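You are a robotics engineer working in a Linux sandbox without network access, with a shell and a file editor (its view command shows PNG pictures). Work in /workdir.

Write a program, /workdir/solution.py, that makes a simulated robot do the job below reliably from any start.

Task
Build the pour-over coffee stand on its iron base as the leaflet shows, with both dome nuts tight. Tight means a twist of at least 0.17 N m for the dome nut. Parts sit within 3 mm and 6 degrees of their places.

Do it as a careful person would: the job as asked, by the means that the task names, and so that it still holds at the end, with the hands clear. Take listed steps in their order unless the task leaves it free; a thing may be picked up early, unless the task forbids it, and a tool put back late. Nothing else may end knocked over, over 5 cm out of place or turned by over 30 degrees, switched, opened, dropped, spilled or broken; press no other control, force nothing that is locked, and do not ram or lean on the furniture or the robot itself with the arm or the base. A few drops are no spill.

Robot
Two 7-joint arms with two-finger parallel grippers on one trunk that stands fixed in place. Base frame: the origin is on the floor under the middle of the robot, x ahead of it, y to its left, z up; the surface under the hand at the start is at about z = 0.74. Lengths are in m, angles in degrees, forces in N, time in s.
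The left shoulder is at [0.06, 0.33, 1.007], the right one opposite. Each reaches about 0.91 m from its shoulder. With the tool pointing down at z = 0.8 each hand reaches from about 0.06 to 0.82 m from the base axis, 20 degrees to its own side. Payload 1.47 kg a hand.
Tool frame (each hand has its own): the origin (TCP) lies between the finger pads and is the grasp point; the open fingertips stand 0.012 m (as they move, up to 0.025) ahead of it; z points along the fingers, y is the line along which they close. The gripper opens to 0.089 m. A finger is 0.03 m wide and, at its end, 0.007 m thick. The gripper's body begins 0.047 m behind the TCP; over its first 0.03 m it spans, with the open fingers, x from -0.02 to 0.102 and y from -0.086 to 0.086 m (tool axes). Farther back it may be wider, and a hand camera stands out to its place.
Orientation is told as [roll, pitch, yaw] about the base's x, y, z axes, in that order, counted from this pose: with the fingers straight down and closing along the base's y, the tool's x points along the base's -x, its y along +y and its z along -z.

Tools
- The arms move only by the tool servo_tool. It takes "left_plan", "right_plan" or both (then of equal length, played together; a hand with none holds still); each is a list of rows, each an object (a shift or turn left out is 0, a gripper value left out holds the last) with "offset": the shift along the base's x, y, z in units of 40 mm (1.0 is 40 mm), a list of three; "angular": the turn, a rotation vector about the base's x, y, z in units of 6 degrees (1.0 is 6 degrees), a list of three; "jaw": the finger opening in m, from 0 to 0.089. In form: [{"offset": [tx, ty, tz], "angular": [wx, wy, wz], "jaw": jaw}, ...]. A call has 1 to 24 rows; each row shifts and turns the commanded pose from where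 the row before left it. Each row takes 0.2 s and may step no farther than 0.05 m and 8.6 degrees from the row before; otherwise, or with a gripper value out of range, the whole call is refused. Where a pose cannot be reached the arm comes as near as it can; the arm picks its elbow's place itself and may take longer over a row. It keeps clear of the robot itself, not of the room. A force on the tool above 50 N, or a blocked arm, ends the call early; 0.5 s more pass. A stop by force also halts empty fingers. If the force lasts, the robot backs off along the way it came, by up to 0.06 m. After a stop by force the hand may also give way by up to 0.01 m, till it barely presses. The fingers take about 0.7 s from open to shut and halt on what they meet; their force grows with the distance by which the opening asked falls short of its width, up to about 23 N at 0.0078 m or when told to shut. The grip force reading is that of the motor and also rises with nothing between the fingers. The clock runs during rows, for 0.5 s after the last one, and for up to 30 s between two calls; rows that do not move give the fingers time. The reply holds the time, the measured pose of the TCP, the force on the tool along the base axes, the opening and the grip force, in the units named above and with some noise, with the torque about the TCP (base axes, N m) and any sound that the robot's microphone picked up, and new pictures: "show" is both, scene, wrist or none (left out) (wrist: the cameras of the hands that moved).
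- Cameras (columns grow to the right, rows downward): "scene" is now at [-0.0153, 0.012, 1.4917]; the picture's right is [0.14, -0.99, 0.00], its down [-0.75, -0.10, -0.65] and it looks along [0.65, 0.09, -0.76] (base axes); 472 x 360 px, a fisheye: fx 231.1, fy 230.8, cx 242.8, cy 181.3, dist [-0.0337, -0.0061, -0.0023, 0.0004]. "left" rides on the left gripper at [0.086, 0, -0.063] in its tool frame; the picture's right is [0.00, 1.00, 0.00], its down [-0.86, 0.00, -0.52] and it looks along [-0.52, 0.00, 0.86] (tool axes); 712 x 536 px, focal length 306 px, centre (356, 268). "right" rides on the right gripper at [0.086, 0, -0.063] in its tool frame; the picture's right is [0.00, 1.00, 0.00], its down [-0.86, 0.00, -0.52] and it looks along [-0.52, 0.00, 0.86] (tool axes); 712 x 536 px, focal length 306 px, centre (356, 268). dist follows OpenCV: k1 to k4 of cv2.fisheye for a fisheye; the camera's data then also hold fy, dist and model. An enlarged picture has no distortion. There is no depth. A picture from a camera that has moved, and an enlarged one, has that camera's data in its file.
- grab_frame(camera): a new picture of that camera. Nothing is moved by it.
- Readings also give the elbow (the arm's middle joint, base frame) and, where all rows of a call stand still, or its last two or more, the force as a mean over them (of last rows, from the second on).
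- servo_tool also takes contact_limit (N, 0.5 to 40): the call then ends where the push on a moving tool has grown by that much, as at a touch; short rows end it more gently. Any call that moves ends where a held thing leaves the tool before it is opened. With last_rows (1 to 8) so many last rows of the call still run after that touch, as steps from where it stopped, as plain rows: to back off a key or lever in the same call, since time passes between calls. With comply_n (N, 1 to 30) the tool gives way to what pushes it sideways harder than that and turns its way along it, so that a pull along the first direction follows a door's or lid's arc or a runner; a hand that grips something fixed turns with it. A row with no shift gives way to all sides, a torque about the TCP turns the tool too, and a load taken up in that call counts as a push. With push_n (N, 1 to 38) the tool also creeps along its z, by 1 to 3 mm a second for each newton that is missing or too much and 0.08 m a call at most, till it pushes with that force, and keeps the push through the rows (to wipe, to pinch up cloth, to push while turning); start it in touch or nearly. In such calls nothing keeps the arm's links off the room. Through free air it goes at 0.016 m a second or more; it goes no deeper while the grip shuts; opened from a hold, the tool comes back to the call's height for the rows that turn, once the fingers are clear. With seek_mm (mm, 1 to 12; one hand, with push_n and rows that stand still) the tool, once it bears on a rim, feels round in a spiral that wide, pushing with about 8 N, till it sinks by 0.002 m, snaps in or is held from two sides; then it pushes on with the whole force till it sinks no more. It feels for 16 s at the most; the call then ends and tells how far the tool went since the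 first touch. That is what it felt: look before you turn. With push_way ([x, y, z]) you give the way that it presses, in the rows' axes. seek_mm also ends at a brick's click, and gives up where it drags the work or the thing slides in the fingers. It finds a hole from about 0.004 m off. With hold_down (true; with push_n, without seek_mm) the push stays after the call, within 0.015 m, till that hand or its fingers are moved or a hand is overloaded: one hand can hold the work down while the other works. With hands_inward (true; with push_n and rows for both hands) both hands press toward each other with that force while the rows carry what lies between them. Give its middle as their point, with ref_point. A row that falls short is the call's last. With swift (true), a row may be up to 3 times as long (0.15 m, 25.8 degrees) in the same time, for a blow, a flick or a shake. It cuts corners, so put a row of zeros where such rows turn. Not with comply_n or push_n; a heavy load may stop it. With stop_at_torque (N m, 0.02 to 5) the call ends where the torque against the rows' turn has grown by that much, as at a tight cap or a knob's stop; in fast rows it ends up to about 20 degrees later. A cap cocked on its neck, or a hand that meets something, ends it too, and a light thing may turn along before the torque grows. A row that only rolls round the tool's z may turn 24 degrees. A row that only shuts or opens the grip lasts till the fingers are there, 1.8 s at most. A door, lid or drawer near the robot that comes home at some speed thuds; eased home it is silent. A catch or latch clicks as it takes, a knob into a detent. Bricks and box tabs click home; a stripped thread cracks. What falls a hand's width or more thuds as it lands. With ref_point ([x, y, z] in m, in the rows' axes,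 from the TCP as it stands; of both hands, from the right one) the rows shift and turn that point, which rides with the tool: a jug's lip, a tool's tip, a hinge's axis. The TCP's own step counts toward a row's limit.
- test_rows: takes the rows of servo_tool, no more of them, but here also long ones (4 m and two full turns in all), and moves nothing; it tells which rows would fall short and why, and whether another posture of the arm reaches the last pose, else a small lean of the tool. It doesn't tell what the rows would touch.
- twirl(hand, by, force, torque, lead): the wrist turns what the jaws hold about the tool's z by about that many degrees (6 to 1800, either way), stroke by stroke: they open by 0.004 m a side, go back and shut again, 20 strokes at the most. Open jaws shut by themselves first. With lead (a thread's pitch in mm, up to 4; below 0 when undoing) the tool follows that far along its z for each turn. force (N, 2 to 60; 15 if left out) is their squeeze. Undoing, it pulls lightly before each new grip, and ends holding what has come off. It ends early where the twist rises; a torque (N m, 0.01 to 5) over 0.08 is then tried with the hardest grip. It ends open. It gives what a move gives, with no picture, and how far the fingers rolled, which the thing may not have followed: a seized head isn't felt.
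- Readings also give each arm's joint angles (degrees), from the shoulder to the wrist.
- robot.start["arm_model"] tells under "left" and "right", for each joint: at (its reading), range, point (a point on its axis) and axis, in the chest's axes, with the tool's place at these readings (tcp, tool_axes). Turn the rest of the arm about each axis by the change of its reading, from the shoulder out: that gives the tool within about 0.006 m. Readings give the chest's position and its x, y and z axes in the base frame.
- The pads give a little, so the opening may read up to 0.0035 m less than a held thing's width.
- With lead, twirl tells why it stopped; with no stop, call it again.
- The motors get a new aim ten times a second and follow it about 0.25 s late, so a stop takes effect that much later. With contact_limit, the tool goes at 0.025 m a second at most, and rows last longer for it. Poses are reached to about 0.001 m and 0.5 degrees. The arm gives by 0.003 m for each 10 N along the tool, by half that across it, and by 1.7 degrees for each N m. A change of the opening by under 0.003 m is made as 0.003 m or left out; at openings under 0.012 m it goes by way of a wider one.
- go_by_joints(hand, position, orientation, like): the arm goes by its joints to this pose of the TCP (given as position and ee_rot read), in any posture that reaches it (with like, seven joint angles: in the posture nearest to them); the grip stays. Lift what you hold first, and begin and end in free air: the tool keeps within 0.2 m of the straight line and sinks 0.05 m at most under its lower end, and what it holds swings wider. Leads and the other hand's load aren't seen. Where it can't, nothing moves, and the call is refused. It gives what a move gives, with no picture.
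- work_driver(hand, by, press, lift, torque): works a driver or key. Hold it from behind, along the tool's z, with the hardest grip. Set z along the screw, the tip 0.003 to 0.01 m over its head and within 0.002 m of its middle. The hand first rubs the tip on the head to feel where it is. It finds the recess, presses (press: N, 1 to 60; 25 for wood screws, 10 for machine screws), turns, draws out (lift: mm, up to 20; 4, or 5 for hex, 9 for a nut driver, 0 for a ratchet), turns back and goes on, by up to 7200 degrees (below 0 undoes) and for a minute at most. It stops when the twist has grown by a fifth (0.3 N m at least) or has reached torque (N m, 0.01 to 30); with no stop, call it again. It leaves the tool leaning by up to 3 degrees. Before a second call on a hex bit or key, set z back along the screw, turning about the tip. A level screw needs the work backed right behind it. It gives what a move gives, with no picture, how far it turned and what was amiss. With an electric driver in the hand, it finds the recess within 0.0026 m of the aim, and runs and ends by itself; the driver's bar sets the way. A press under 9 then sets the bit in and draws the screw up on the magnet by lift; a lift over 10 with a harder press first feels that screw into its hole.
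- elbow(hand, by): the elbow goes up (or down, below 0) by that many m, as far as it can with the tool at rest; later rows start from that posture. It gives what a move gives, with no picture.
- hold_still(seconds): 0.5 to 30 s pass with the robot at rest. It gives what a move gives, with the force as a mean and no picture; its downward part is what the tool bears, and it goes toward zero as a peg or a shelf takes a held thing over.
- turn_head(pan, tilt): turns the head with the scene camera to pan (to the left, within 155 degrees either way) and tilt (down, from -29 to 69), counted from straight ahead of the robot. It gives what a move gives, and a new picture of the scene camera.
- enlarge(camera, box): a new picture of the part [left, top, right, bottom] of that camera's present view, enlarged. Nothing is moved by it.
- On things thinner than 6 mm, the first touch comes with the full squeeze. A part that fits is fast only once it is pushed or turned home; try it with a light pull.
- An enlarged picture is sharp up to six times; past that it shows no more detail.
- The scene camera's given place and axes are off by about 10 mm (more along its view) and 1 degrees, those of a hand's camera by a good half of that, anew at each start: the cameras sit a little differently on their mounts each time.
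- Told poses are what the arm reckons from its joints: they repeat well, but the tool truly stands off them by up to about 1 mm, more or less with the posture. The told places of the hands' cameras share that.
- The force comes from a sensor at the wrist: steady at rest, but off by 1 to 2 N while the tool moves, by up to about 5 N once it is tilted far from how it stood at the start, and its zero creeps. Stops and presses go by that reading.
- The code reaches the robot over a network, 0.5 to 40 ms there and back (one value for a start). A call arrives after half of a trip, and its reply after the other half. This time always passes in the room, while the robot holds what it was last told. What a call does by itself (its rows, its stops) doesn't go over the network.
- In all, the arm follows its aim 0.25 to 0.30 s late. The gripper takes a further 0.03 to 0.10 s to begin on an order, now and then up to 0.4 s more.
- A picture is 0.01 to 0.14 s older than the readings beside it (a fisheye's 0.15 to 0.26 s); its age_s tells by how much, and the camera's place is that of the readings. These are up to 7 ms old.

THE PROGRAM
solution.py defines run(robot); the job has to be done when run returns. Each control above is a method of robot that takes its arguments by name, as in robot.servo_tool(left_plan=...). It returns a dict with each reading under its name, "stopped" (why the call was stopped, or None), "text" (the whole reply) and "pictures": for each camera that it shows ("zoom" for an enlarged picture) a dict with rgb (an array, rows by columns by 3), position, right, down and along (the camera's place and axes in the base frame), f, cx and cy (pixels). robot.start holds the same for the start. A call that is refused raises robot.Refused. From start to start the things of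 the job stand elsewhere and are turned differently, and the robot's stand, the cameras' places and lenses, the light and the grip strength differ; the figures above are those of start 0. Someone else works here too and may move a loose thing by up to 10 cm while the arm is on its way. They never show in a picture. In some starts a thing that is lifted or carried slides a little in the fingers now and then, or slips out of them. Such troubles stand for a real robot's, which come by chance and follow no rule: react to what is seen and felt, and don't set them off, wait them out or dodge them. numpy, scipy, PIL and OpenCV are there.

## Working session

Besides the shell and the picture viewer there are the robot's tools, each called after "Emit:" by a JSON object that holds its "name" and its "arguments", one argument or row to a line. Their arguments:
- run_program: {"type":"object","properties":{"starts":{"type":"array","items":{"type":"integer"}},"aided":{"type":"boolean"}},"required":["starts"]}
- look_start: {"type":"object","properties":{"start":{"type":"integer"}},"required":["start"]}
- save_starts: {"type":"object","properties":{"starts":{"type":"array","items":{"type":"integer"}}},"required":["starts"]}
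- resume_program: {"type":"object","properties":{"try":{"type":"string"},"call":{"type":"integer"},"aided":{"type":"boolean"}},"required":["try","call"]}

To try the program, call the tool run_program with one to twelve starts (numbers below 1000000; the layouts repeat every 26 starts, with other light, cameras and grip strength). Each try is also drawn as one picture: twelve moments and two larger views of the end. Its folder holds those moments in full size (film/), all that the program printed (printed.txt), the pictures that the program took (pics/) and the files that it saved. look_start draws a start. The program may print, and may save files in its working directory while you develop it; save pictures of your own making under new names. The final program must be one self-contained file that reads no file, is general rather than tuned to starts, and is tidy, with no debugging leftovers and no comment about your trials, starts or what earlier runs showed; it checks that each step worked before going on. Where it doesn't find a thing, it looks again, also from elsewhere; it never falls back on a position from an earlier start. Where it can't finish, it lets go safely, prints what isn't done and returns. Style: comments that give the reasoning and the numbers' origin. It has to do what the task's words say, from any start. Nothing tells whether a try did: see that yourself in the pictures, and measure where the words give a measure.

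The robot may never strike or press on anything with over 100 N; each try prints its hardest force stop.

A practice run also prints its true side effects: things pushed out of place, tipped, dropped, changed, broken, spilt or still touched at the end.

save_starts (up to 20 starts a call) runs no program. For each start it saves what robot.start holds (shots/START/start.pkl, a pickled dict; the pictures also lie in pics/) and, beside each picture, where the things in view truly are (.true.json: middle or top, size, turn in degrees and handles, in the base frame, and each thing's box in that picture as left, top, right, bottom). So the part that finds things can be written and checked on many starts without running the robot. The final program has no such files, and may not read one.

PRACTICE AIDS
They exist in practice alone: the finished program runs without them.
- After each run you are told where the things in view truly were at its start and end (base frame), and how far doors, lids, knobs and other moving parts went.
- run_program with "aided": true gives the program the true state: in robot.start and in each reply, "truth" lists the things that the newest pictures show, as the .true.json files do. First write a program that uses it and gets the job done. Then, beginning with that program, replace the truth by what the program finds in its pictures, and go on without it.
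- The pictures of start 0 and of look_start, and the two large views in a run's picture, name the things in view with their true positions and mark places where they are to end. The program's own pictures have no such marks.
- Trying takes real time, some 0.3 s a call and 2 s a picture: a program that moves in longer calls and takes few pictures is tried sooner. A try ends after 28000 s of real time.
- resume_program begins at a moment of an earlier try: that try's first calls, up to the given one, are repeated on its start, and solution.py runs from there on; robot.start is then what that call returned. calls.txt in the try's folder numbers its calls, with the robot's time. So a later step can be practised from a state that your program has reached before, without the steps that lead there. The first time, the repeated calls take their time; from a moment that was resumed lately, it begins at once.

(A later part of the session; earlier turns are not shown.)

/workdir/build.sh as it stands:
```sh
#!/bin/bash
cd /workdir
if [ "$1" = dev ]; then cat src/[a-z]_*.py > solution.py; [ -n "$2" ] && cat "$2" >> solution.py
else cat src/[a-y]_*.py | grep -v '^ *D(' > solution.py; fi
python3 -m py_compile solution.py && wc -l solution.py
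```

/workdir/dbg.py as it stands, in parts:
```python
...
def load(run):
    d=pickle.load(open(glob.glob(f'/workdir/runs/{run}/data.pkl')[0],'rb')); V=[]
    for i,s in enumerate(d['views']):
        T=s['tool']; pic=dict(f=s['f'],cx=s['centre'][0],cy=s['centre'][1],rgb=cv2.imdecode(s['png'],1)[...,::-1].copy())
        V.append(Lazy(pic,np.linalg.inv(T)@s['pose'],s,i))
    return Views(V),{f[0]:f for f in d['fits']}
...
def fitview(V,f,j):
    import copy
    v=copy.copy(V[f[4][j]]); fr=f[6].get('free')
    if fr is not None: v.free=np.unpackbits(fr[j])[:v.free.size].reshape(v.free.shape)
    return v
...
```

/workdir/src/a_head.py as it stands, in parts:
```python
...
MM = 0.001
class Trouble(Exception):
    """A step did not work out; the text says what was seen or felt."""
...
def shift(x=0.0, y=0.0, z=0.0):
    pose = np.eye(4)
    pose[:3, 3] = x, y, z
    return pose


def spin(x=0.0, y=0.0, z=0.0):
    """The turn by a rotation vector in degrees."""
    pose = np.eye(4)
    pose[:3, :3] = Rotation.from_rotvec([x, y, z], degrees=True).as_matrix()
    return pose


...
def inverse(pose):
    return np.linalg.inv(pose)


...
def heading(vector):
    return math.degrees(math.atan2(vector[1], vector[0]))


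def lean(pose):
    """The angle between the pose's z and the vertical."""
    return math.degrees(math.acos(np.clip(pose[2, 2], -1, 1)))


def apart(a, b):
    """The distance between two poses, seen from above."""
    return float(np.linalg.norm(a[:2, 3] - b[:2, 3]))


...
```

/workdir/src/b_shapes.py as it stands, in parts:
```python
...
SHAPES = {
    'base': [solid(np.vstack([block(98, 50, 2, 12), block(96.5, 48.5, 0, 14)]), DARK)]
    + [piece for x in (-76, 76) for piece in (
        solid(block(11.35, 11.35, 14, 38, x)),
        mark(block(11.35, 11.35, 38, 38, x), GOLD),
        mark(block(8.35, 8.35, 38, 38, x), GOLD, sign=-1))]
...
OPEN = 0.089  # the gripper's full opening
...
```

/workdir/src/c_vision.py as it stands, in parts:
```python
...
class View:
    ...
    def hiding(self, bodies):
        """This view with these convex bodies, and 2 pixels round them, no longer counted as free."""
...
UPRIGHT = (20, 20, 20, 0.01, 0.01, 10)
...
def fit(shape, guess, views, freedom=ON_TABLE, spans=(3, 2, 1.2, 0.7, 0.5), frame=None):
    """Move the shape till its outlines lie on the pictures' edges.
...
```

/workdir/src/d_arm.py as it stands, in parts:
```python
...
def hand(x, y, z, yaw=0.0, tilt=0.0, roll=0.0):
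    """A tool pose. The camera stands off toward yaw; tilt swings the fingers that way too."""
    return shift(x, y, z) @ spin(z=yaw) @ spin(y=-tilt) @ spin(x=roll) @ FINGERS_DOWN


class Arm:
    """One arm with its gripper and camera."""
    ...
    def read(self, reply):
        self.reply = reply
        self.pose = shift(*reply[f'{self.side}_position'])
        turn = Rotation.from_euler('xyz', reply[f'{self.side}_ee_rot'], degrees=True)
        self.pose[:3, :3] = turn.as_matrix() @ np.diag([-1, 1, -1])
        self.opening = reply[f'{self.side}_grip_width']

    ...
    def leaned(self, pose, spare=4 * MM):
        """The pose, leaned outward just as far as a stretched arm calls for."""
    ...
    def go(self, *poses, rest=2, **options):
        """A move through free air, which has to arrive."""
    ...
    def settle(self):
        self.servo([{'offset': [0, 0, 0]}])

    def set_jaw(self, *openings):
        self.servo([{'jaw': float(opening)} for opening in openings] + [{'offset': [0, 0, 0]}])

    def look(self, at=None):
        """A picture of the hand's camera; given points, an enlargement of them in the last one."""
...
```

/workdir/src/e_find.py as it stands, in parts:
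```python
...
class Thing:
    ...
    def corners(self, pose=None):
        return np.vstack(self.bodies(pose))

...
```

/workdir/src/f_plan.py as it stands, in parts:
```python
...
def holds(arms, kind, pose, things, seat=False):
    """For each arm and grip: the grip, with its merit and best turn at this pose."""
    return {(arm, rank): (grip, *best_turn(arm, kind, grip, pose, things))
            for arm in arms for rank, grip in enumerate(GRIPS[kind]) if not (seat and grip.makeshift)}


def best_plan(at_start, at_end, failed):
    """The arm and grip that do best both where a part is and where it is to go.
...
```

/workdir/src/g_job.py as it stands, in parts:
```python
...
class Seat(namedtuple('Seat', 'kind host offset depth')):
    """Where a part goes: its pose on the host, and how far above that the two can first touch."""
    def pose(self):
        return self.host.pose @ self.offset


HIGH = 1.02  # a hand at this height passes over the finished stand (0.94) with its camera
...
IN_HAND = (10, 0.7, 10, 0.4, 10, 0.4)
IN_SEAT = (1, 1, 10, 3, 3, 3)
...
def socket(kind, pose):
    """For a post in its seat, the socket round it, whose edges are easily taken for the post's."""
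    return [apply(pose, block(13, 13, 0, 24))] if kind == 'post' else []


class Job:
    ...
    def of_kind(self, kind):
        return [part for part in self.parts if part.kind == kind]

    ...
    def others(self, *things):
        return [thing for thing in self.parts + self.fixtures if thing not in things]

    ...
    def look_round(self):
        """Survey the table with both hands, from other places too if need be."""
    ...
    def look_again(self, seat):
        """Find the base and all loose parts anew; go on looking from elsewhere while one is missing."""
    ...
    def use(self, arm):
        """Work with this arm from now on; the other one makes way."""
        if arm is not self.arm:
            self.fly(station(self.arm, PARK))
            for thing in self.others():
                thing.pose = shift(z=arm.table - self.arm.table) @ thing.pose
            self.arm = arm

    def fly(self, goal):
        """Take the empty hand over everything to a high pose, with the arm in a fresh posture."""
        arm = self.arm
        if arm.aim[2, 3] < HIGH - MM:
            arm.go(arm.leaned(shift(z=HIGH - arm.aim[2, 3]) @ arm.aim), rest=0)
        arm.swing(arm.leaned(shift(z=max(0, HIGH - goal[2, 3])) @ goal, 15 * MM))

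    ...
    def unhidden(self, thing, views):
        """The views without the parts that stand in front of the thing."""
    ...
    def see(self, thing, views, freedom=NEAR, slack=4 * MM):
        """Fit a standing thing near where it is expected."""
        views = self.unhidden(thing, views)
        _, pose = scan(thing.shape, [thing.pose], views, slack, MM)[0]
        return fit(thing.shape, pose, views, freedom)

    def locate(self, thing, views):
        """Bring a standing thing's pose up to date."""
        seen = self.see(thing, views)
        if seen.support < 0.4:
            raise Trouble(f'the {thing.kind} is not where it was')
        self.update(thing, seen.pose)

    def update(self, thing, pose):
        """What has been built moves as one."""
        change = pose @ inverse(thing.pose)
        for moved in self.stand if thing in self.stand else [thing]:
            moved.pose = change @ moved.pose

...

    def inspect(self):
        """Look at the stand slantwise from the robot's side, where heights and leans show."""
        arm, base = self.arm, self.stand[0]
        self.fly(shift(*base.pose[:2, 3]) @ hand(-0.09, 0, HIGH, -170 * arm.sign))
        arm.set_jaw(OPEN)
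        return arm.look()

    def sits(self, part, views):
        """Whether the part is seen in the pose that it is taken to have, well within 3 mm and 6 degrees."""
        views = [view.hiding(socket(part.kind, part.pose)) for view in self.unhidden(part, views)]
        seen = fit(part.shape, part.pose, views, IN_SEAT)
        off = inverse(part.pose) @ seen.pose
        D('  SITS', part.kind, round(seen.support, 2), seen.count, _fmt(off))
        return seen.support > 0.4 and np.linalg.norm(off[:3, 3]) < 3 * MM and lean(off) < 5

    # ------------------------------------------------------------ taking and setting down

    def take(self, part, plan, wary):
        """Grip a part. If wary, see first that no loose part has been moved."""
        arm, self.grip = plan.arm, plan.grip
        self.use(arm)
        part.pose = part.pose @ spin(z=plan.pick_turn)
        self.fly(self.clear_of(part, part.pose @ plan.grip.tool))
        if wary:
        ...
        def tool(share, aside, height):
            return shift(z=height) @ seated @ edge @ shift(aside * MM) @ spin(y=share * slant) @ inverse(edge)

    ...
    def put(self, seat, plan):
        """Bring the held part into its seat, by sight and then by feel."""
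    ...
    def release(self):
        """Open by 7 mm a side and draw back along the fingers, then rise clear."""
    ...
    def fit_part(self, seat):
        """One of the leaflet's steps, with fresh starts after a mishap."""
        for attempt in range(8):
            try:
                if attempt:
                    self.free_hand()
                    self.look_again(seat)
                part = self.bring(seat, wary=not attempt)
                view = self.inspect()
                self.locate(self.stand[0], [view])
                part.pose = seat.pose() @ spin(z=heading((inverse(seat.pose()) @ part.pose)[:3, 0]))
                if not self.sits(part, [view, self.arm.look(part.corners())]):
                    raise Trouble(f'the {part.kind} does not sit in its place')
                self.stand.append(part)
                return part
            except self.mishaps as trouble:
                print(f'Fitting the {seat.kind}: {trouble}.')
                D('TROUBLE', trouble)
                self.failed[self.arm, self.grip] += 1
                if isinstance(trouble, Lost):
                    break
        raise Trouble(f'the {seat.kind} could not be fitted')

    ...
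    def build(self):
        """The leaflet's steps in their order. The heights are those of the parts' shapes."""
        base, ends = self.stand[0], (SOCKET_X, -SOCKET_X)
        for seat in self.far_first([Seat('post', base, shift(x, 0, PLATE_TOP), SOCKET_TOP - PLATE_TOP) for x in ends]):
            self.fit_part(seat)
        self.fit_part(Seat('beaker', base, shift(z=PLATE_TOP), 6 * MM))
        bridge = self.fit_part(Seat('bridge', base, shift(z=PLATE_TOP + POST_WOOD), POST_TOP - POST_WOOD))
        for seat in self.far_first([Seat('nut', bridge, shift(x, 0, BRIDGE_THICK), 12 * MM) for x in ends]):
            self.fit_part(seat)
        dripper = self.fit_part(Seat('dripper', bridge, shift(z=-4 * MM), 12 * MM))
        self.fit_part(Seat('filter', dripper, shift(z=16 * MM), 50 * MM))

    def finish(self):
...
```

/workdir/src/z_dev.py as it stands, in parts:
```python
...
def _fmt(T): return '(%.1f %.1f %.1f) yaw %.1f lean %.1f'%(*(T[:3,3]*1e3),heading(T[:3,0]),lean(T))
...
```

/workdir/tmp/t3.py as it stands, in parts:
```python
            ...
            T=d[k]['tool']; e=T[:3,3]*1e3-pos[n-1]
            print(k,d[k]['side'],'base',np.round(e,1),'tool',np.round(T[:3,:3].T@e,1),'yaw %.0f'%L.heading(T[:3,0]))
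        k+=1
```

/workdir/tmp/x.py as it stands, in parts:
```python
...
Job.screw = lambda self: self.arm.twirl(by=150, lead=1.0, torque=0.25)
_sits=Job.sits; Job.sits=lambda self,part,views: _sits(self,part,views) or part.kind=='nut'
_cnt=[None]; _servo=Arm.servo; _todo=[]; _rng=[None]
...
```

```bash
cd /workdir && grep -h "SITS nut" runs/019*/log.txt | awk '{printf "%s ",$7}'; echo; cat > tmp/t15.py <<'E'
import sys,re; sys.path.insert(0,'/workdir')
import dbg; from dbg import *
globals().update({k:v for k,v in vars(L).items() if not k.startswith('__')})
kind=sys.argv[1]
for f in sorted(glob.glob('runs/019*/log.txt')+glob.glob('runs/02[01]*/log.txt')+glob.glob('runs/02[6-9]*/log.txt')):
    txt=open(f).read().split('\n'); run=f.split('/')[1]; V=None
    for i,l in enumerate(txt):
        m=re.match(r'  fit#(\d+) put/measure_grip %s '%kind,l)
        if m and not txt[i-1].startswith('  fit#'):
            if V is None: V,F=load(run)
            x=F[int(m[1])]; v=fitview(V,x,0); T=x[7]
            r0=fit(SHAPES[kind],T,[v],IN_HAND,frame=v.tool)
            r=fit(SHAPES[kind],T,[v],(10,1,10,5,10,5),frame=v.tool)
            nxt=next((t for t in txt[i:i+40] if 'SITS' in t),'')
            d=inverse(r0.pose)@r.pose
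            print(run,m[1],'sup %.2f -> %.2f'%(r0.support,r.support),'foot',np.round(d[:3,3]*1e3,1),'rot',np.round(Rotation.from_matrix(d[:3,:3]).as_rotvec(degrees=True),1),'lean %.1f %.1f'%(lean(r0.pose),lean(r.pose)),nxt[14:50])
E
python3 tmp/t15.py filter; python3 tmp/t15.py dripper
```

```text
0.9) 0.3) 0.4) 0.6) 0.7) 0.5) 0.6) -0.4) 0.8) 1.0) 0.3) 0.8) 1.4) 0.4) 0.6) -0.4) 
019_start2 90 sup 0.95 -> 0.96 foot [-0.  -0.1 -0. ] rot [-0.1 -0.   0.3] lean 0.7 0.7 0.95 579 (-0.8 0.6 1.2) yaw -0.1 lea
019_start3 672 sup 0.96 -> 0.96 foot [0.1 0.3 0.1] rot [ 0.1  0.  -0.4] lean 0.4 0.6 0.92 598 (0.7 2.1 0.5) yaw -0.4 lean
019_start7 98 sup 0.93 -> 0.93 foot [0.1 0.2 0.1] rot [ 0.  -0.1  0.1] lean 0.5 0.5 0.9 605 (-1.5 1.2 1.4) yaw 0.6 lean 
019_start9 83 sup 0.96 -> 0.96 foot [ 0. -0.  0.] rot [-0.1 -0.   0.3] lean 0.5 0.5 0.94 565 (0.1 0.8 0.7) yaw 0.4 lean 
020_start1 543 sup 0.91 -> 0.91 foot [0.  0.1 0.1] rot [ 0.  -0.   0.3] lean 0.6 0.6 0.93 601 (1.1 1.1 1.3) yaw -0.1 lean
020_start11 432 sup 0.98 -> 0.97 foot [ 0. -0.  0.] rot [-0.1 -0.   0.4] lean 0.8 0.8 0.9 601 (1.0 0.7 0.5) yaw -0.1 lean 
020_start5 342 sup 0.95 -> 0.94 foot [0.1 0.3 0.1] rot [0.2 0.  0.2] lean 1.3 1.4 0.98 609 (0.0 2.7 0.6) yaw 0.1 lean 
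021_start26 605 sup 0.94 -> 0.94 foot [-0.   0.1  0.1] rot [ 0.1 -0.  -0.1] lean 0.4 0.4 0.95 586 (0.8 -0.3 1.0) yaw 0.3 lean
021_start33 744 sup 0.97 -> 0.97 foot [0.  0.2 0.1] rot [ 0.1 -0.   0.1] lean 0.7 0.7 0.92 607 (0.1 1.3 1.1) yaw -0.1 lean
021_start35 651 sup 0.99 -> 0.98 foot [-0.2  0.4  0.2] rot [0.2 0.1 0.3] lean 0.4 0.6 0.96 611 (-0.2 1.5 0.5) yaw 0.0 lean
019_start2 83 sup 0.83 -> 0.80 foot [-0.  -0.3 -0.1] rot [-0.2 -0.  -0.1] lean 1.0 1.0  0.73 762 (0.2 0.3 1.1) yaw -0.2 lea
019_start3 657 sup 0.29 -> 0.27 foot [0.3 2.  0.1] rot [1.4 0.  0.5] lean 1.2 1.8  0.76 791 (0.3 0.8 1.0) yaw -0.3 lea
019_start3 662 sup 0.71 -> 0.80 foot [0.6 2.  1. ] rot [1.1 0.1 0.7] lean 0.5 1.6  0.76 791 (0.3 0.8 1.0) yaw -0.3 lea
019_start7 88 sup 0.75 -> 0.76 foot [-0.   0.2  0.1] rot [0.3 0.1 0.7] lean 0.6 0.8  0.84 769 (0.2 1.5 0.6) yaw -0.0 lea
019_start9 76 sup 0.85 -> 0.82 foot [0.  0.3 0.1] rot [0.2 0.1 0.1] lean 1.0 1.2  0.83 758 (-0.1 -0.4 0.5) yaw 0.1 le
020_start1 443 sup 0.82 -> 0.81 foot [0.4 1.  0.5] rot [ 0.3 -0.1  0.1] lean 0.7 0.7  0.84 775 (0.6 1.2 0.3) yaw 0.3 lean
020_start11 422 sup 0.73 -> 0.81 foot [0.  2.  1.1] rot [ 1.  -0.5 -0.2] lean 1.4 2.3  0.86 747 (-0.2 0.4 0.2) yaw -0.0 le
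020_start5 235 sup 0.23 -> 0.28 foot [0.6 1.4 0.6] rot [ 0.9 -0.1  0.7] lean 0.2 0.9  0.78 755 (1.1 0.7 0.7) yaw 0.0 lean
020_start5 240 sup 0.69 -> 0.72 foot [0.4 4.  2.5] rot [1.9 0.8 0.5] lean 0.2 2.2  0.78 755 (1.1 0.7 0.7) yaw 0.0 lean
020_start6 298 sup 0.46 -> 0.58 foot [1.3 4.7 3. ] rot [ 2.2  0.5 -0.2] lean 0.7 2.1  0.85 748 (0.5 0.4 0.3) yaw -0.2 lea
021_start26 410 sup 0.75 -> 0.73 foot [0.7 1.9 1. ] rot [0.8 0.1 0.6] lean 0.3 1.1  0.8 743 (1.0 -0.1 0.2) yaw 0.0 lean
021_start28 418 sup 0.82 -> 0.87 foot [-0.2  0.8  0.4] rot [ 0.7 -0.1 -0.2] lean 1.0 1.3  0.81 750 (-0.2 -0.4 0.7) yaw -0.1 l
021_start29 608 sup 0.29 -> 0.27 foot [-1.   0.7 -0.2] rot [ 0.7  0.5 -0.8] lean 2.6 3.2  0.79 768 (0.9 0.8 0.8) yaw -0.1 lea
021_start29 613 sup 0.77 -> 0.80 foot [0.8 3.4 1.6] rot [1.8 0.3 0.5] lean 0.6 2.2  0.79 768 (0.9 0.8 0.8) yaw -0.1 lea
021_start33 552 sup 0.79 -> 0.81 foot [0.4 1.2 0.6] rot [ 0.5 -0.   0.4] lean 1.4 1.5  0.86 762 (0.5 0.9 0.4) yaw -0.3 lea
021_start35 544 sup 0.73 -> 0.73 foot [-0.   0.4  0.1] rot [ 0.3  0.1 -0.1] lean 0.5 0.8  0.72 758 (-0.8 -0.0 1.4) yaw -0.1 l
021_start36 483 sup 0.26 -> 0.31 foot [-0.9 -1.3 -0.6] rot [-0.9  0.1  0.1] lean 0.5 1.3  0.85 785 (0.4 0.7 0.1) yaw -0.0 lea
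021_start38 377 sup 0.80 -> 0.81 foot [-0.   0.1  0. ] rot [ 0.1  0.1 -0.2] lean 0.8 0.8  0.76 772 (0.4 0.1 0.8) yaw -0.2 lea
```

```bash
cd /workdir && for r in 020_start5 019_start3; do tac runs/$r/log.txt | sed '/put\/measure_grip filter/q' | tac | cut -c1-175 | head -17; echo; done; for d in runs/019* runs/02[01]*; do awk '/^PLAN dripper/{p=1} /^STEP 8/{p=0} p&&/^  left/{printf "%s ",$0}' $d/log.txt; echo; done | grep .
```

```text
  fit#342 put/measure_grip filter v[150] sup 0.87 n 225 moved [-1.3 -1.2 -4.6] (641.4 -78.9 938.4) yaw 31.5 lean 1.6
  GRIP [ 0.8 -0.8  4.4] [ 0.3 -1.6 -0. ]
  fit#343 locate/see dripper v[150] sup 0.90 n 334 moved [-0.2  0.4 -0.1] (663.4 -63.5 861.9) yaw 61.4 lean 0.0
549 t790 L _sv<put  [636.1, -20.3, 1025.3] F [1.0, -0.7, -0.5] T [0.11, 0.13, -0.03] jaw 3.9/19 q [41, 25, -17, 80, 20, 56, 49]  
550 t795 L _sv<feel {'contact_limit': 5} [635.8, -20.7, 989.7] F [0.9, -0.9, -0.4] T [0.14, 0.13, -0.02] jaw 3.9/19 q [41, 26, -16, 85, 21, 51, 48]  
551 t801 L _sv<feel {'contact_limit': 5} [636.7, -20.4, 959.4] F [0.7, -0.8, 0.8] T [0.14, 0.1, 0.0] jaw 3.9/19 q [41, 27, -15, 88, 22, 47, 47] STOP stopped in row 24 (left ha
  left True True -1.4 [ 0.13 -0.22]
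552 t802 L _sv<set_jaw  [636.6, -20.4, 959.3] F [0.8, -0.9, -0.1] T [0.11, 0.09, -0.01] jaw 17.9/0 q [41, 27, -15, 88, 22, 47, 47]  
553 t803 L _sv<release  [630.3, -12.9, 982.7] F [0.7, -0.9, -0.3] T [0.11, 0.08, -0.01] jaw 17.9/0 q [41, 24, -15, 88, 21, 49, 47]  
554 t804 L _sv<release  [630.4, -13.0, 987.8] F [0.7, -0.8, -0.4] T [0.09, 0.07, 0.0] jaw 17.9/0 q [41, 24, -16, 88, 21, 50, 48]  
555 t805 L _sv<fly  [630.6, -12.0, 1019.8] F [0.9, -0.8, -0.2] T [0.09, 0.11, -0.02] jaw 17.9/0 q [41, 23, -16, 84, 20, 54, 49]  
556 t809 L swing<fly  [573.6, -63.6, 1020.2] F [1.0, -0.1, 0.6] T [0.01, 0.14, -0.01] jaw 17.9/0 q [34, 39, 5, 52, -3, 88, -131]  
557 t811 L _sv<set_jaw  [573.7, -63.5, 1020.3] F [0.7, 0.0, 0.4] T [0.01, 0.11, 0.0] jaw 88.9/0 q [34, 39, 5, 52, -3, 88, -131]  
  fit#344 locate/see base v[151] sup 0.99 n 143 moved [ 0.5  0.6 -0.3] (664.8 -64.8 739.6) yaw 92.9 lean 0.0
  fit#345 <lambda>/sits filter v[151, 152] sup 0.98 n 609 moved [-1.4  2.3  0.6] (663.5 -62.5 878.2) yaw 31.1 lean 0.2
  SITS filter 0.98 609 (0.0 2.7 0.6) yaw 0.1 lean 0.2
560 t814 L swing<fly  [319.6, 619.7, 1049.8] F [0.8, -0.3, 0.2] T [0.04, 0.12, 0.0] jaw 88.9/0 q [-45, -17, -2, 121, 0, 76, -2]  

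  fit#672 put/measure_grip filter v[156] sup 0.94 n 204 moved [-0.7 -0.3 -1.2] (658.2 -25.1 939.6) yaw 75.3 lean 0.5
  GRIP [-0.1 -0.7  0.8] [ 0.2 -0.2  0. ]
  fit#673 locate/see dripper v[156] sup 0.84 n 348 moved [-0.1  0.6  0.5] (663.6 0.3 860.6) yaw 74.5 lean 0.0
584 t1122 R put<bring  [616.4, 14.2, 1022.0] F [-0.1, 0.6, -1.0] T [-0.08, -0.05, -0.02] jaw 4.0/26 q [29, 25, 10, 79, -23, 64, -28]  
585 t1127 R feel<put {'contact_limit': 5} [616.3, 14.0, 985.0] F [-0.4, -0.1, -0.9] T [-0.01, -0.06, 0.02] jaw 4.0/26 q [28, 26, 10, 84, -24, 59, -26]  
586 t1132 R feel<put {'contact_limit': 5} [616.4, 14.1, 956.5] F [-0.6, 0.0, 0.3] T [-0.06, -0.04, 0.0] jaw 4.0/26 q [28, 27, 9, 87, -25, 55, -24] STOP stopped in row 24 (righ
  left True True -0.17 [0.18 0.38]
587 t1133 R set_jaw<release  [616.4, 14.1, 956.4] F [-0.3, 0.1, -0.4] T [-0.04, -0.05, 0.01] jaw 18.1/0 q [28, 27, 9, 87, -25, 55, -24]  
588 t1135 R release<bring  [607.4, 16.7, 979.1] F [-0.3, 0.1, -0.4] T [-0.04, -0.06, -0.01] jaw 18.1/0 q [29, 25, 10, 86, -25, 58, -24]  
589 t1135 R release<bring  [607.7, 16.6, 986.0] F [-0.2, 0.0, -0.7] T [-0.03, -0.07, 0.0] jaw 18.1/0 q [29, 25, 10, 85, -24, 59, -25]  
590 t1136 R fly<inspect  [607.8, 16.2, 1019.9] F [-0.3, 0.0, -0.6] T [-0.02, -0.07, 0.01] jaw 18.1/0 q [29, 24, 10, 81, -23, 63, -27]  
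591 t1139 R swing<fly  [573.4, 0.6, 1020.0] F [-0.5, 0.0, 0.1] T [0.0, -0.07, -0.01] jaw 18.1/0 q [27, 28, 7, 69, -3, 82, -135]  
592 t1141 R set_jaw<inspect  [573.4, 0.6, 1020.0] F [-0.3, 0.1, 0.0] T [-0.02, -0.04, -0.01] jaw 88.7/0 q [27, 28, 7, 69, -3, 82, -135]  
  fit#674 locate/see base v[157] sup 1.00 n 146 moved [-0.   0.5 -0.3] (665.6 -0.2 738.3) yaw 90.2 lean 0.0
  fit#675 fit_part/sits filter v[157, 158] sup 0.92 n 598 moved [-1.8  1.3  0.5] (663.7 1.1 876.8) yaw 74.0 lean 0.3
  SITS filter 0.92 598 (0.7 2.1 0.5) yaw -0.4 lean 0.3
  fit#676 build/sits base v[159] sup 1.00 n 151 moved [ 0.   0.  -0.1] (665.6 -0.2 738.2) yaw 90.2 lean 0.1

  left True True 1.3 [-0.09  0.06] 
  left True True 11.06 [1.08 0.81]   left True True -1.47 [-0.58 -0.29] 
  left True True 0.35 [-0.53  0.25] 
  left True True 0.78 [ 0.25 -0.47] 
  left True True -0.71 [-0.47  0.41] 
  left True True -1.07 [-0.1   0.56] 
  left True True 10.52 [0.67 1.1 ]   left True True -2.21 [0.07 0.66] 
  left True True -2.53 [0.51 0.24] 
  left True True -0.81 [0.63 0.32] 
  left True True -0.66 [0.81 0.78] 
  left True True 10.26 [ 0.46 -0.28]   left True True -3.02 [-0.15 -0.77] 
  left True True -0.97 [-0.24  0.25] 
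  left True True 0.81 [ 0.59 -0.5 ] 
  left True True -2.59 [ 0.27 -0.04] 
  left True True 0.02 [0.47 0.45] 
```

```bash
cd /workdir && cat > tmp/exp8.py <<'E'

def dev(robot):
    job=Job(robot); job.look_round(); f=job.of_kind('filter')[0]; d=job.of_kind('dripper')[0]
    job.stand.append(d); job.stand.pop(0)
    seat=Seat('filter',d,shift(z=16*MM),50*MM); job.use(job.arms[1])
    def top():
        a=job.arm; job.fly(shift(*P)@hand(-0.045,0,0.93,0,31)); a.go(shift(*P)@hand(-0.045,0,0.93,0,31),jaw=OPEN); a.settle(); return [a.look(),a.look(d.corners())]
    P=d.pose[:2,3].copy(); V=top(); d0=job.see(d,V,UPRIGHT).pose; D('DRIPPER',_fmt(d0))
    ff=Arm.feel
    for k in range(8):
        variant='AB'[k%2]
        at_seat=holds([job.arm],'filter',seat.pose(),job.others(d,f),seat=True); at=holds([job.arm],'filter',f.pose,job.others(d,f))
        plan=best_plan(at,at_seat,Counter()); job.take(f,plan,False)
        def feel(self,goal,step,limit=5):
            ff(self,shift(z=15*MM)@goal,step,limit)
            D('  before',_fmt(inverse(seat.pose())@fit(f.shape,self.pose@job.in_hand,[self.look()],IN_HAND,frame=self.pose).pose))
            return ff(self,goal,*((step,limit) if variant=='A' else (0.7*MM,2)))
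        Arm.feel=feel; job.put(seat,plan); Arm.feel=ff
        v=job.arm.look(); held=v.tool@job.in_hand; fr=shift(*seat.pose()[:3,3])@spin(z=heading(held[:3,0]))
        r=fit(f.shape,held,[v],(10,2,10,5,10,5),frame=v.tool); D('  TOUCH',variant,'model',_fmt(inverse(fr)@held),'seen',_fmt(inverse(fr)@r.pose))
        job.release(); f.pose=fr; V=top(); r=fit(f.shape,f.pose,V,UPRIGHT); f.pose=r.pose
        D('RESULT',variant,np.round(fr[:3,:3].T@(r.pose-d0)[:3,3]*1e3,1),round(r.support,2),'yaw %.0f'%heading(fr[:3,0]))
E
./build.sh dev tmp/exp8.py
```

```text
1663 solution.py
```

Emit:
{"name": "run_program", "arguments": {
  "starts": [1,5],
  "aided": true
}}

```text
start 1: the program ran to its end; ended at 372 s after 291 calls; force stops 0; side effects: none; picture: runs/026_start1/film.png
truly, at the start (base frame, m): iron stand base middle [0.655, 0.019, 0.759], turned -92.0 degrees; walnut post middle [0.763, 0.113, 0.814], turned -83.0 degrees; walnut post middle [0.771, 0.053, 0.814], turned -83.0 degrees; glass beaker middle [0.381, 0.058, 0.786], turned 95.0 degrees; brass bridge middle [0.5, 0.012, 0.758], turned -94.0 degrees; teal dripper middle [0.518, -0.166, 0.773], turned 23.0 degrees; mesh filter middle [0.699, -0.179, 0.772], turned -160.0 degrees; dome nut middle [0.613, 0.211, 0.75], turned 82.0 degrees; dome nut middle [0.494, 0.133, 0.75], turned -4.0 degrees; crank grip middle [0.565, -0.288, 0.758], turned -90.0 degrees; bridge rest middle [0.5, 0.012, 0.747], turned -94.0 degrees; crank nut middle [0.645, -0.278, 0.749], turned -90.0 degrees; mill crank middle [0.565, -0.391, 0.751], turned -90.0 degrees; crank spacer middle [0.645, -0.335, 0.744], turned -90.0 degrees; grind setting ring middle [0.645, -0.4, 0.75], turned -90.0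 degrees; spoked bearing ring middle [0.725, -0.298, 0.75], turned -90.0 degrees
truly, at the end (base frame, m): iron stand base middle [0.655, 0.019, 0.759], turned -92.0 degrees; walnut post middle [0.763, 0.113, 0.814], turned -83.0 degrees; walnut post middle [0.771, 0.053, 0.814], turned -83.0 degrees; glass beaker middle [0.381, 0.058, 0.786], turned 95.0 degrees; brass bridge middle [0.5, 0.012, 0.758], turned -94.0 degrees; teal dripper middle [0.518, -0.166, 0.773], turned 23.0 degrees; mesh filter middle [0.519, -0.165, 0.788], turned -160.0 degrees; dome nut middle [0.613, 0.211, 0.75], turned 82.0 degrees; dome nut middle [0.494, 0.133, 0.75], turned -4.0 degrees; crank grip middle [0.565, -0.288, 0.758], turned -90.0 degrees; bridge rest middle [0.5, 0.012, 0.747], turned -94.0 degrees; crank nut middle [0.645, -0.278, 0.749], turned -90.0 degrees; crank spacer middle [0.645, -0.335, 0.744], turned -90.0 degrees; mill crank middle [0.565, -0.391, 0.751], turned -90.0 degrees; brown carton back bottom flap middle [0.436, 0.67, 0.751], turned to 0.0 degrees (shut 90.0, open 0.0); brown carton right bottom flap middle [0.44, 0.64, 0.744], turned to -0.0 degrees (shut 90.0, open 0.0)
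truly, parts that move: brown carton back bottom flap turns from 90 (shut) to 0 (open) degrees: 0 at the start, 0 to 0 on the way, 0 at the end; brown carton right bottom flap turns from 90 (shut) to 0 (open) degrees: -0 at the start, -0 to -0 on the way, -0 at the end; brown carton back wall turns from 90 (shut) to 0 (open) degrees: 178 at the start, 178 to 178 on the way, 178 at the end; brown carton right wall turns from 90 (shut) to 0 (open) degrees: 2 at the start, 2 to 2 on the way, 2 at the end; brown carton front bottom flap turns from 90 (shut) to 0 (open) degrees: 0 at the start, 0 to 0 on the way, 0 at the end; brown carton left bottom flap turns from 90 (shut) to 0 (open) degrees: 0 at the start, 0 to 0 on the way, 0 at the end

start 5: the program ran to its end; ended at 116 s after 92 calls; force stops 0; side effects: none; picture: runs/026_start5/film.png
truly, at the start (base frame, m): iron stand base middle [0.664, -0.065, 0.759], turned -87.0 degrees; walnut post middle [0.766, 0.08, 0.814], turned -92.0 degrees; walnut post middle [0.764, 0.02, 0.814], turned -92.0 degrees; glass beaker middle [0.597, 0.092, 0.786], turned -122.0 degrees; brass bridge middle [0.546, -0.056, 0.758], turned -85.0 degrees; teal dripper middle [0.452, -0.23, 0.773], turned -58.0 degrees; mesh filter middle [0.619, -0.272, 0.772], turned 93.0 degrees; dome nut middle [0.411, 0.019, 0.75], turned 74.0 degrees; dome nut middle [0.503, 0.128, 0.75], turned -67.0 degrees; bridge rest middle [0.546, -0.056, 0.747], turned -85.0 degrees; crank grip middle [0.565, -0.388, 0.758], turned -90.0 degrees; crank nut middle [0.645, -0.378, 0.749], turned -90.0 degrees; crank spacer middle [0.645, -0.435, 0.744], turned -90.0 degrees; mill crank middle [0.565, -0.491, 0.751], turned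 -90.0 degrees; spoked bearing ring middle [0.725, -0.398, 0.75], turned -90.0 degrees
truly, at the end (base frame, m): iron stand base middle [0.664, -0.065, 0.759], turned -87.0 degrees; walnut post middle [0.766, 0.08, 0.814], turned -92.0 degrees; walnut post middle [0.764, 0.02, 0.814], turned -92.0 degrees; glass beaker middle [0.597, 0.092, 0.786], turned -122.0 degrees; brass bridge middle [0.546, -0.056, 0.758], turned -85.0 degrees; teal dripper middle [0.452, -0.23, 0.773], turned -58.0 degrees; mesh filter middle [0.451, -0.229, 0.788], turned 97.0 degrees; dome nut middle [0.411, 0.019, 0.75], turned 74.0 degrees; dome nut middle [0.503, 0.128, 0.75], turned -67.0 degrees; bridge rest middle [0.546, -0.056, 0.747], turned -85.0 degrees; crank grip middle [0.565, -0.388, 0.758], turned -90.0 degrees; crank nut middle [0.645, -0.378, 0.749], turned -90.0 degrees; brown carton back bottom flap middle [0.436, 0.57, 0.751], turned to 0.0 degrees (shut 90.0, open 0.0); brown carton right bottom flap middle [0.44, 0.54, 0.744], turned to -0.0 degrees (shut 90.0, open 0.0); brown carton front bottom flap middle [0.436, 0.71, 0.742], turned to 0.0 degrees (shut 90.0, open 0.0); brown carton left bottom flap middle [0.44, 0.74, 0.748], turned to 0.0 degrees (shut 90.0, open 0.0)
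truly, parts that move: brown carton right top flap turns from 90 (shut) to 0 (open) degrees: -0 at the start, -0 to -0 on the way, -0 at the end; brown carton back top flap turns from 90 (shut) to 0 (open) degrees: 0 at the start, 0 to 0 on the way, 0 at the end; brown carton right wall turns from 90 (shut) to 0 (open) degrees: 2 at the start, 2 to 2 on the way, 2 at the end; brown carton back bottom flap turns from 90 (shut) to 0 (open) degrees: 0 at the start, 0 to 0 on the way, 0 at the end; brown carton right bottom flap turns from 90 (shut) to 0 (open) degrees: -0 at the start, -0 to -0 on the way, -0 at the end; brown carton front bottom flap turns from 90 (shut) to 0 (open) degrees: 0 at the start, 0 to 0 on the way, 0 at the end; brown carton left bottom flap turns from 90 (shut) to 0 (open) degrees: 0 at the start, 0 to 0 on the way, 0 at the end; brown carton back wall turns from 90 (shut) to 0 (open) degrees: 178 at the start, 178 to 178 on the way, 178 at the end
CRASH          ~~~~~~~~~~^^^^^^^^^^^^^^^^^
  File "solution.py", line 611, in servo
    raise Trouble(f'a part slipped out of the {self.side} hand')
<run_path>.Trouble: a part slipped out of the right hand
```

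```bash
cd /workdir && grep -h "DRIPPER\|RESULT\|  TOUCH\|Error\|Trouble" runs/026_*/log.txt | cut -c1-150
```

```text
DRIPPER (518.0 -167.3 738.8) yaw 1.5 lean 0.0
  TOUCH A model (1.2 0.4 -0.2) yaw 0.0 lean 0.1 seen (1.3 0.3 0.2) yaw 0.5 lean 0.5
RESULT A [ 1.4  0.4 16.7] 0.91 yaw 30
  TOUCH B model (0.5 -0.1 0.3) yaw -0.0 lean 0.2 seen (0.7 0.3 0.4) yaw -0.0 lean 0.3
RESULT B [ 0.7 -0.1 16.6] 0.91 yaw 31
  TOUCH A model (0.6 0.0 -0.2) yaw -0.0 lean 0.4 seen (1.0 0.2 0.3) yaw 0.6 lean 0.8
RESULT A [ 1.1  0.2 16.8] 0.91 yaw 30
  TOUCH B model (0.3 -0.3 0.1) yaw -0.0 lean 0.4 seen (1.1 0.9 0.2) yaw 0.2 lean 0.5
RESULT B [ 1.2  1.  16.7] 0.9 yaw 29
  TOUCH A model (0.5 0.2 -0.4) yaw 0.0 lean 0.3 seen (0.4 -0.0 0.2) yaw 0.7 lean 1.1
RESULT A [ 0.4  0.2 16.6] 0.91 yaw 29
  TOUCH B model (1.1 -0.7 0.1) yaw -0.0 lean 0.4 seen (1.2 -0.4 0.2) yaw 0.5 lean 0.5
RESULT B [ 0.9 -0.4 16.5] 0.91 yaw 29
  TOUCH A model (0.5 0.2 -0.2) yaw -0.0 lean 0.1 seen (0.4 -0.2 0.4) yaw 0.2 lean 0.9
RESULT A [ 0.  -0.9 16.6] 0.9 yaw 29
  TOUCH B model (0.9 -0.2 0.5) yaw -0.0 lean 0.4 seen (1.3 0.5 0.4) yaw 0.2 lean 0.6
RESULT B [ 1.   0.4 16.7] 0.91 yaw 28
DRIPPER (453.2 -229.8 740.4) yaw 0.0 lean 0.0
  TOUCH A model (0.6 1.3 -0.5) yaw -0.0 lean 0.3 seen (1.2 1.2 0.7) yaw -0.1 lean 0.7
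RESULT A [ 0.4  0.9 16.4] 0.97 yaw 16
    raise Trouble(f'a part slipped out of the {self.side} hand')
<run_path>.Trouble: a part slipped out of the right hand
```

```bash
cd /workdir && python3 - <<'E'
def sub(f,a,b):
    s=open(f).read(); assert s.count(a)==1,(f,a,s.count(a)); open(f,'w').write(s.replace(a,b))
s=open('src/g_job.py').read()
a=s.index('    def inspect(self):'); b=s.index('    # ------------------------------------------------------------ taking and setting down')
s=s[:a]+'''    def inspect(self, part, seat):
        """See that the part sits in its seat, and note just where.

        The look is slantwise from the robot's side, where heights and leans show. The limits are
        the task's 3 mm and 6 degrees, less what this measurement may be off sideways.
        """
        arm, base = self.arm, self.stand[0]
        self.fly(shift(*base.pose[:2, 3]) @ hand(-0.09, 0, HIGH, -170 * arm.sign))
        arm.set_jaw(OPEN)
        view = arm.look()
        self.locate(base, [view])
        part.pose = seat.pose() @ spin(z=heading((inverse(seat.pose()) @ part.pose)[:3, 0]))
        views = self.unhidden(part, [view, arm.look(part.corners())])
        seen = fit(part.shape, part.pose, [view.hiding(socket(part.kind, part.pose)) for view in views], IN_SEAT)
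        off = inverse(part.pose) @ seen.pose
        D('  SITS', part.kind, round(seen.support, 2), seen.count, _fmt(off))
        close = np.linalg.norm(off[:3, 3]) < 3 * MM and apart(seen.pose, part.pose) < 2.4 * MM and lean(off) < 5
        if seen.support < 0.4 or not close:
            raise Trouble(f'the {part.kind} does not sit in its place')
        part.pose = part.pose @ shift(*off[:2, 3])

'''+s[b:]
open('src/g_job.py','w').write(s)
sub('src/g_job.py','''                view = self.inspect()
                self.locate(self.stand[0], [view])
                part.pose = seat.pose() @ spin(z=heading((inverse(seat.pose()) @ part.pose)[:3, 0]))
                if not self.sits(part, [view, self.arm.look(part.corners())]):
                    raise Trouble(f'the {part.kind} does not sit in its place')
''','''                self.inspect(part, seat)
''')
sub('src/g_job.py','''        self.fit_part(Seat('filter', dripper, shift(z=16 * MM), 50 * MM))
''','''        # The filter has 2 mm of play. It goes on the base's axis, or that would add to the dripper's play.
        x, y = (inverse(dripper.pose) @ base.pose)[:2, 3]
        self.fit_part(Seat('filter', dripper, shift(x, y, 16.5 * MM), 50 * MM))
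''')
sub('tmp/drop.py',"_sits=Job.sits; Job.sits=lambda self,part,views: _sits(self,part,views) or part.kind=='nut'",
"""_ins=Job.inspect
def _in2(self,part,seat):
    try: _ins(self,part,seat)
    except Trouble:
        if part.kind!='nut': raise
Job.inspect=_in2""")
E
cat > tmp/exp9.py <<'E'

DROPS=[]; DROP_P=1
def dev(robot):
    job=Job(robot); job.look_round(); f=job.of_kind('filter')[0]; d=job.of_kind('dripper')[0]
    seat=Seat('filter',d,shift(z=16.5*MM),50*MM); Job.inspect=lambda *a:None
    rng=np.random.default_rng(int(abs(d.pose[1,3])*1e7)); tv=_travel; state={'n':0}
    def travel(self,goal):
        if not state['n']: return tv(self,goal)
        state['n']=0; a=self.arm; a.go(a.leaned(shift(z=1.04-a.aim[2,3])@a.aim)); g=a.aim.copy(); g[:2,3]=0.56+rng.uniform(-.03,.06),d.pose[1,3]+rng.uniform(0.05,0.1)
        p=self.held.pose[:2,3]; g[:2,3]=a.aim[:2,3]+rng.uniform(-.03,.03,2)+[-0.02,0.03]
        a.go(g,rest=0); a.set_jaw(0.014); raise Trouble('dropped on purpose')
    Job.travel=travel
    for k in range(3):
        state['n']=1
        try: job.fit_part(seat)
        except Trouble as t: print(t); return
        job.stand.remove(f); f.pose=seat.pose(); job.failed.clear(); print('seated',k)
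        if k<2:
            job.look_again(seat)
E
cat tmp/drop.py tmp/exp9.py > tmp/x.py; ./build.sh dev tmp/x.py
```

```text
1717 solution.py
```

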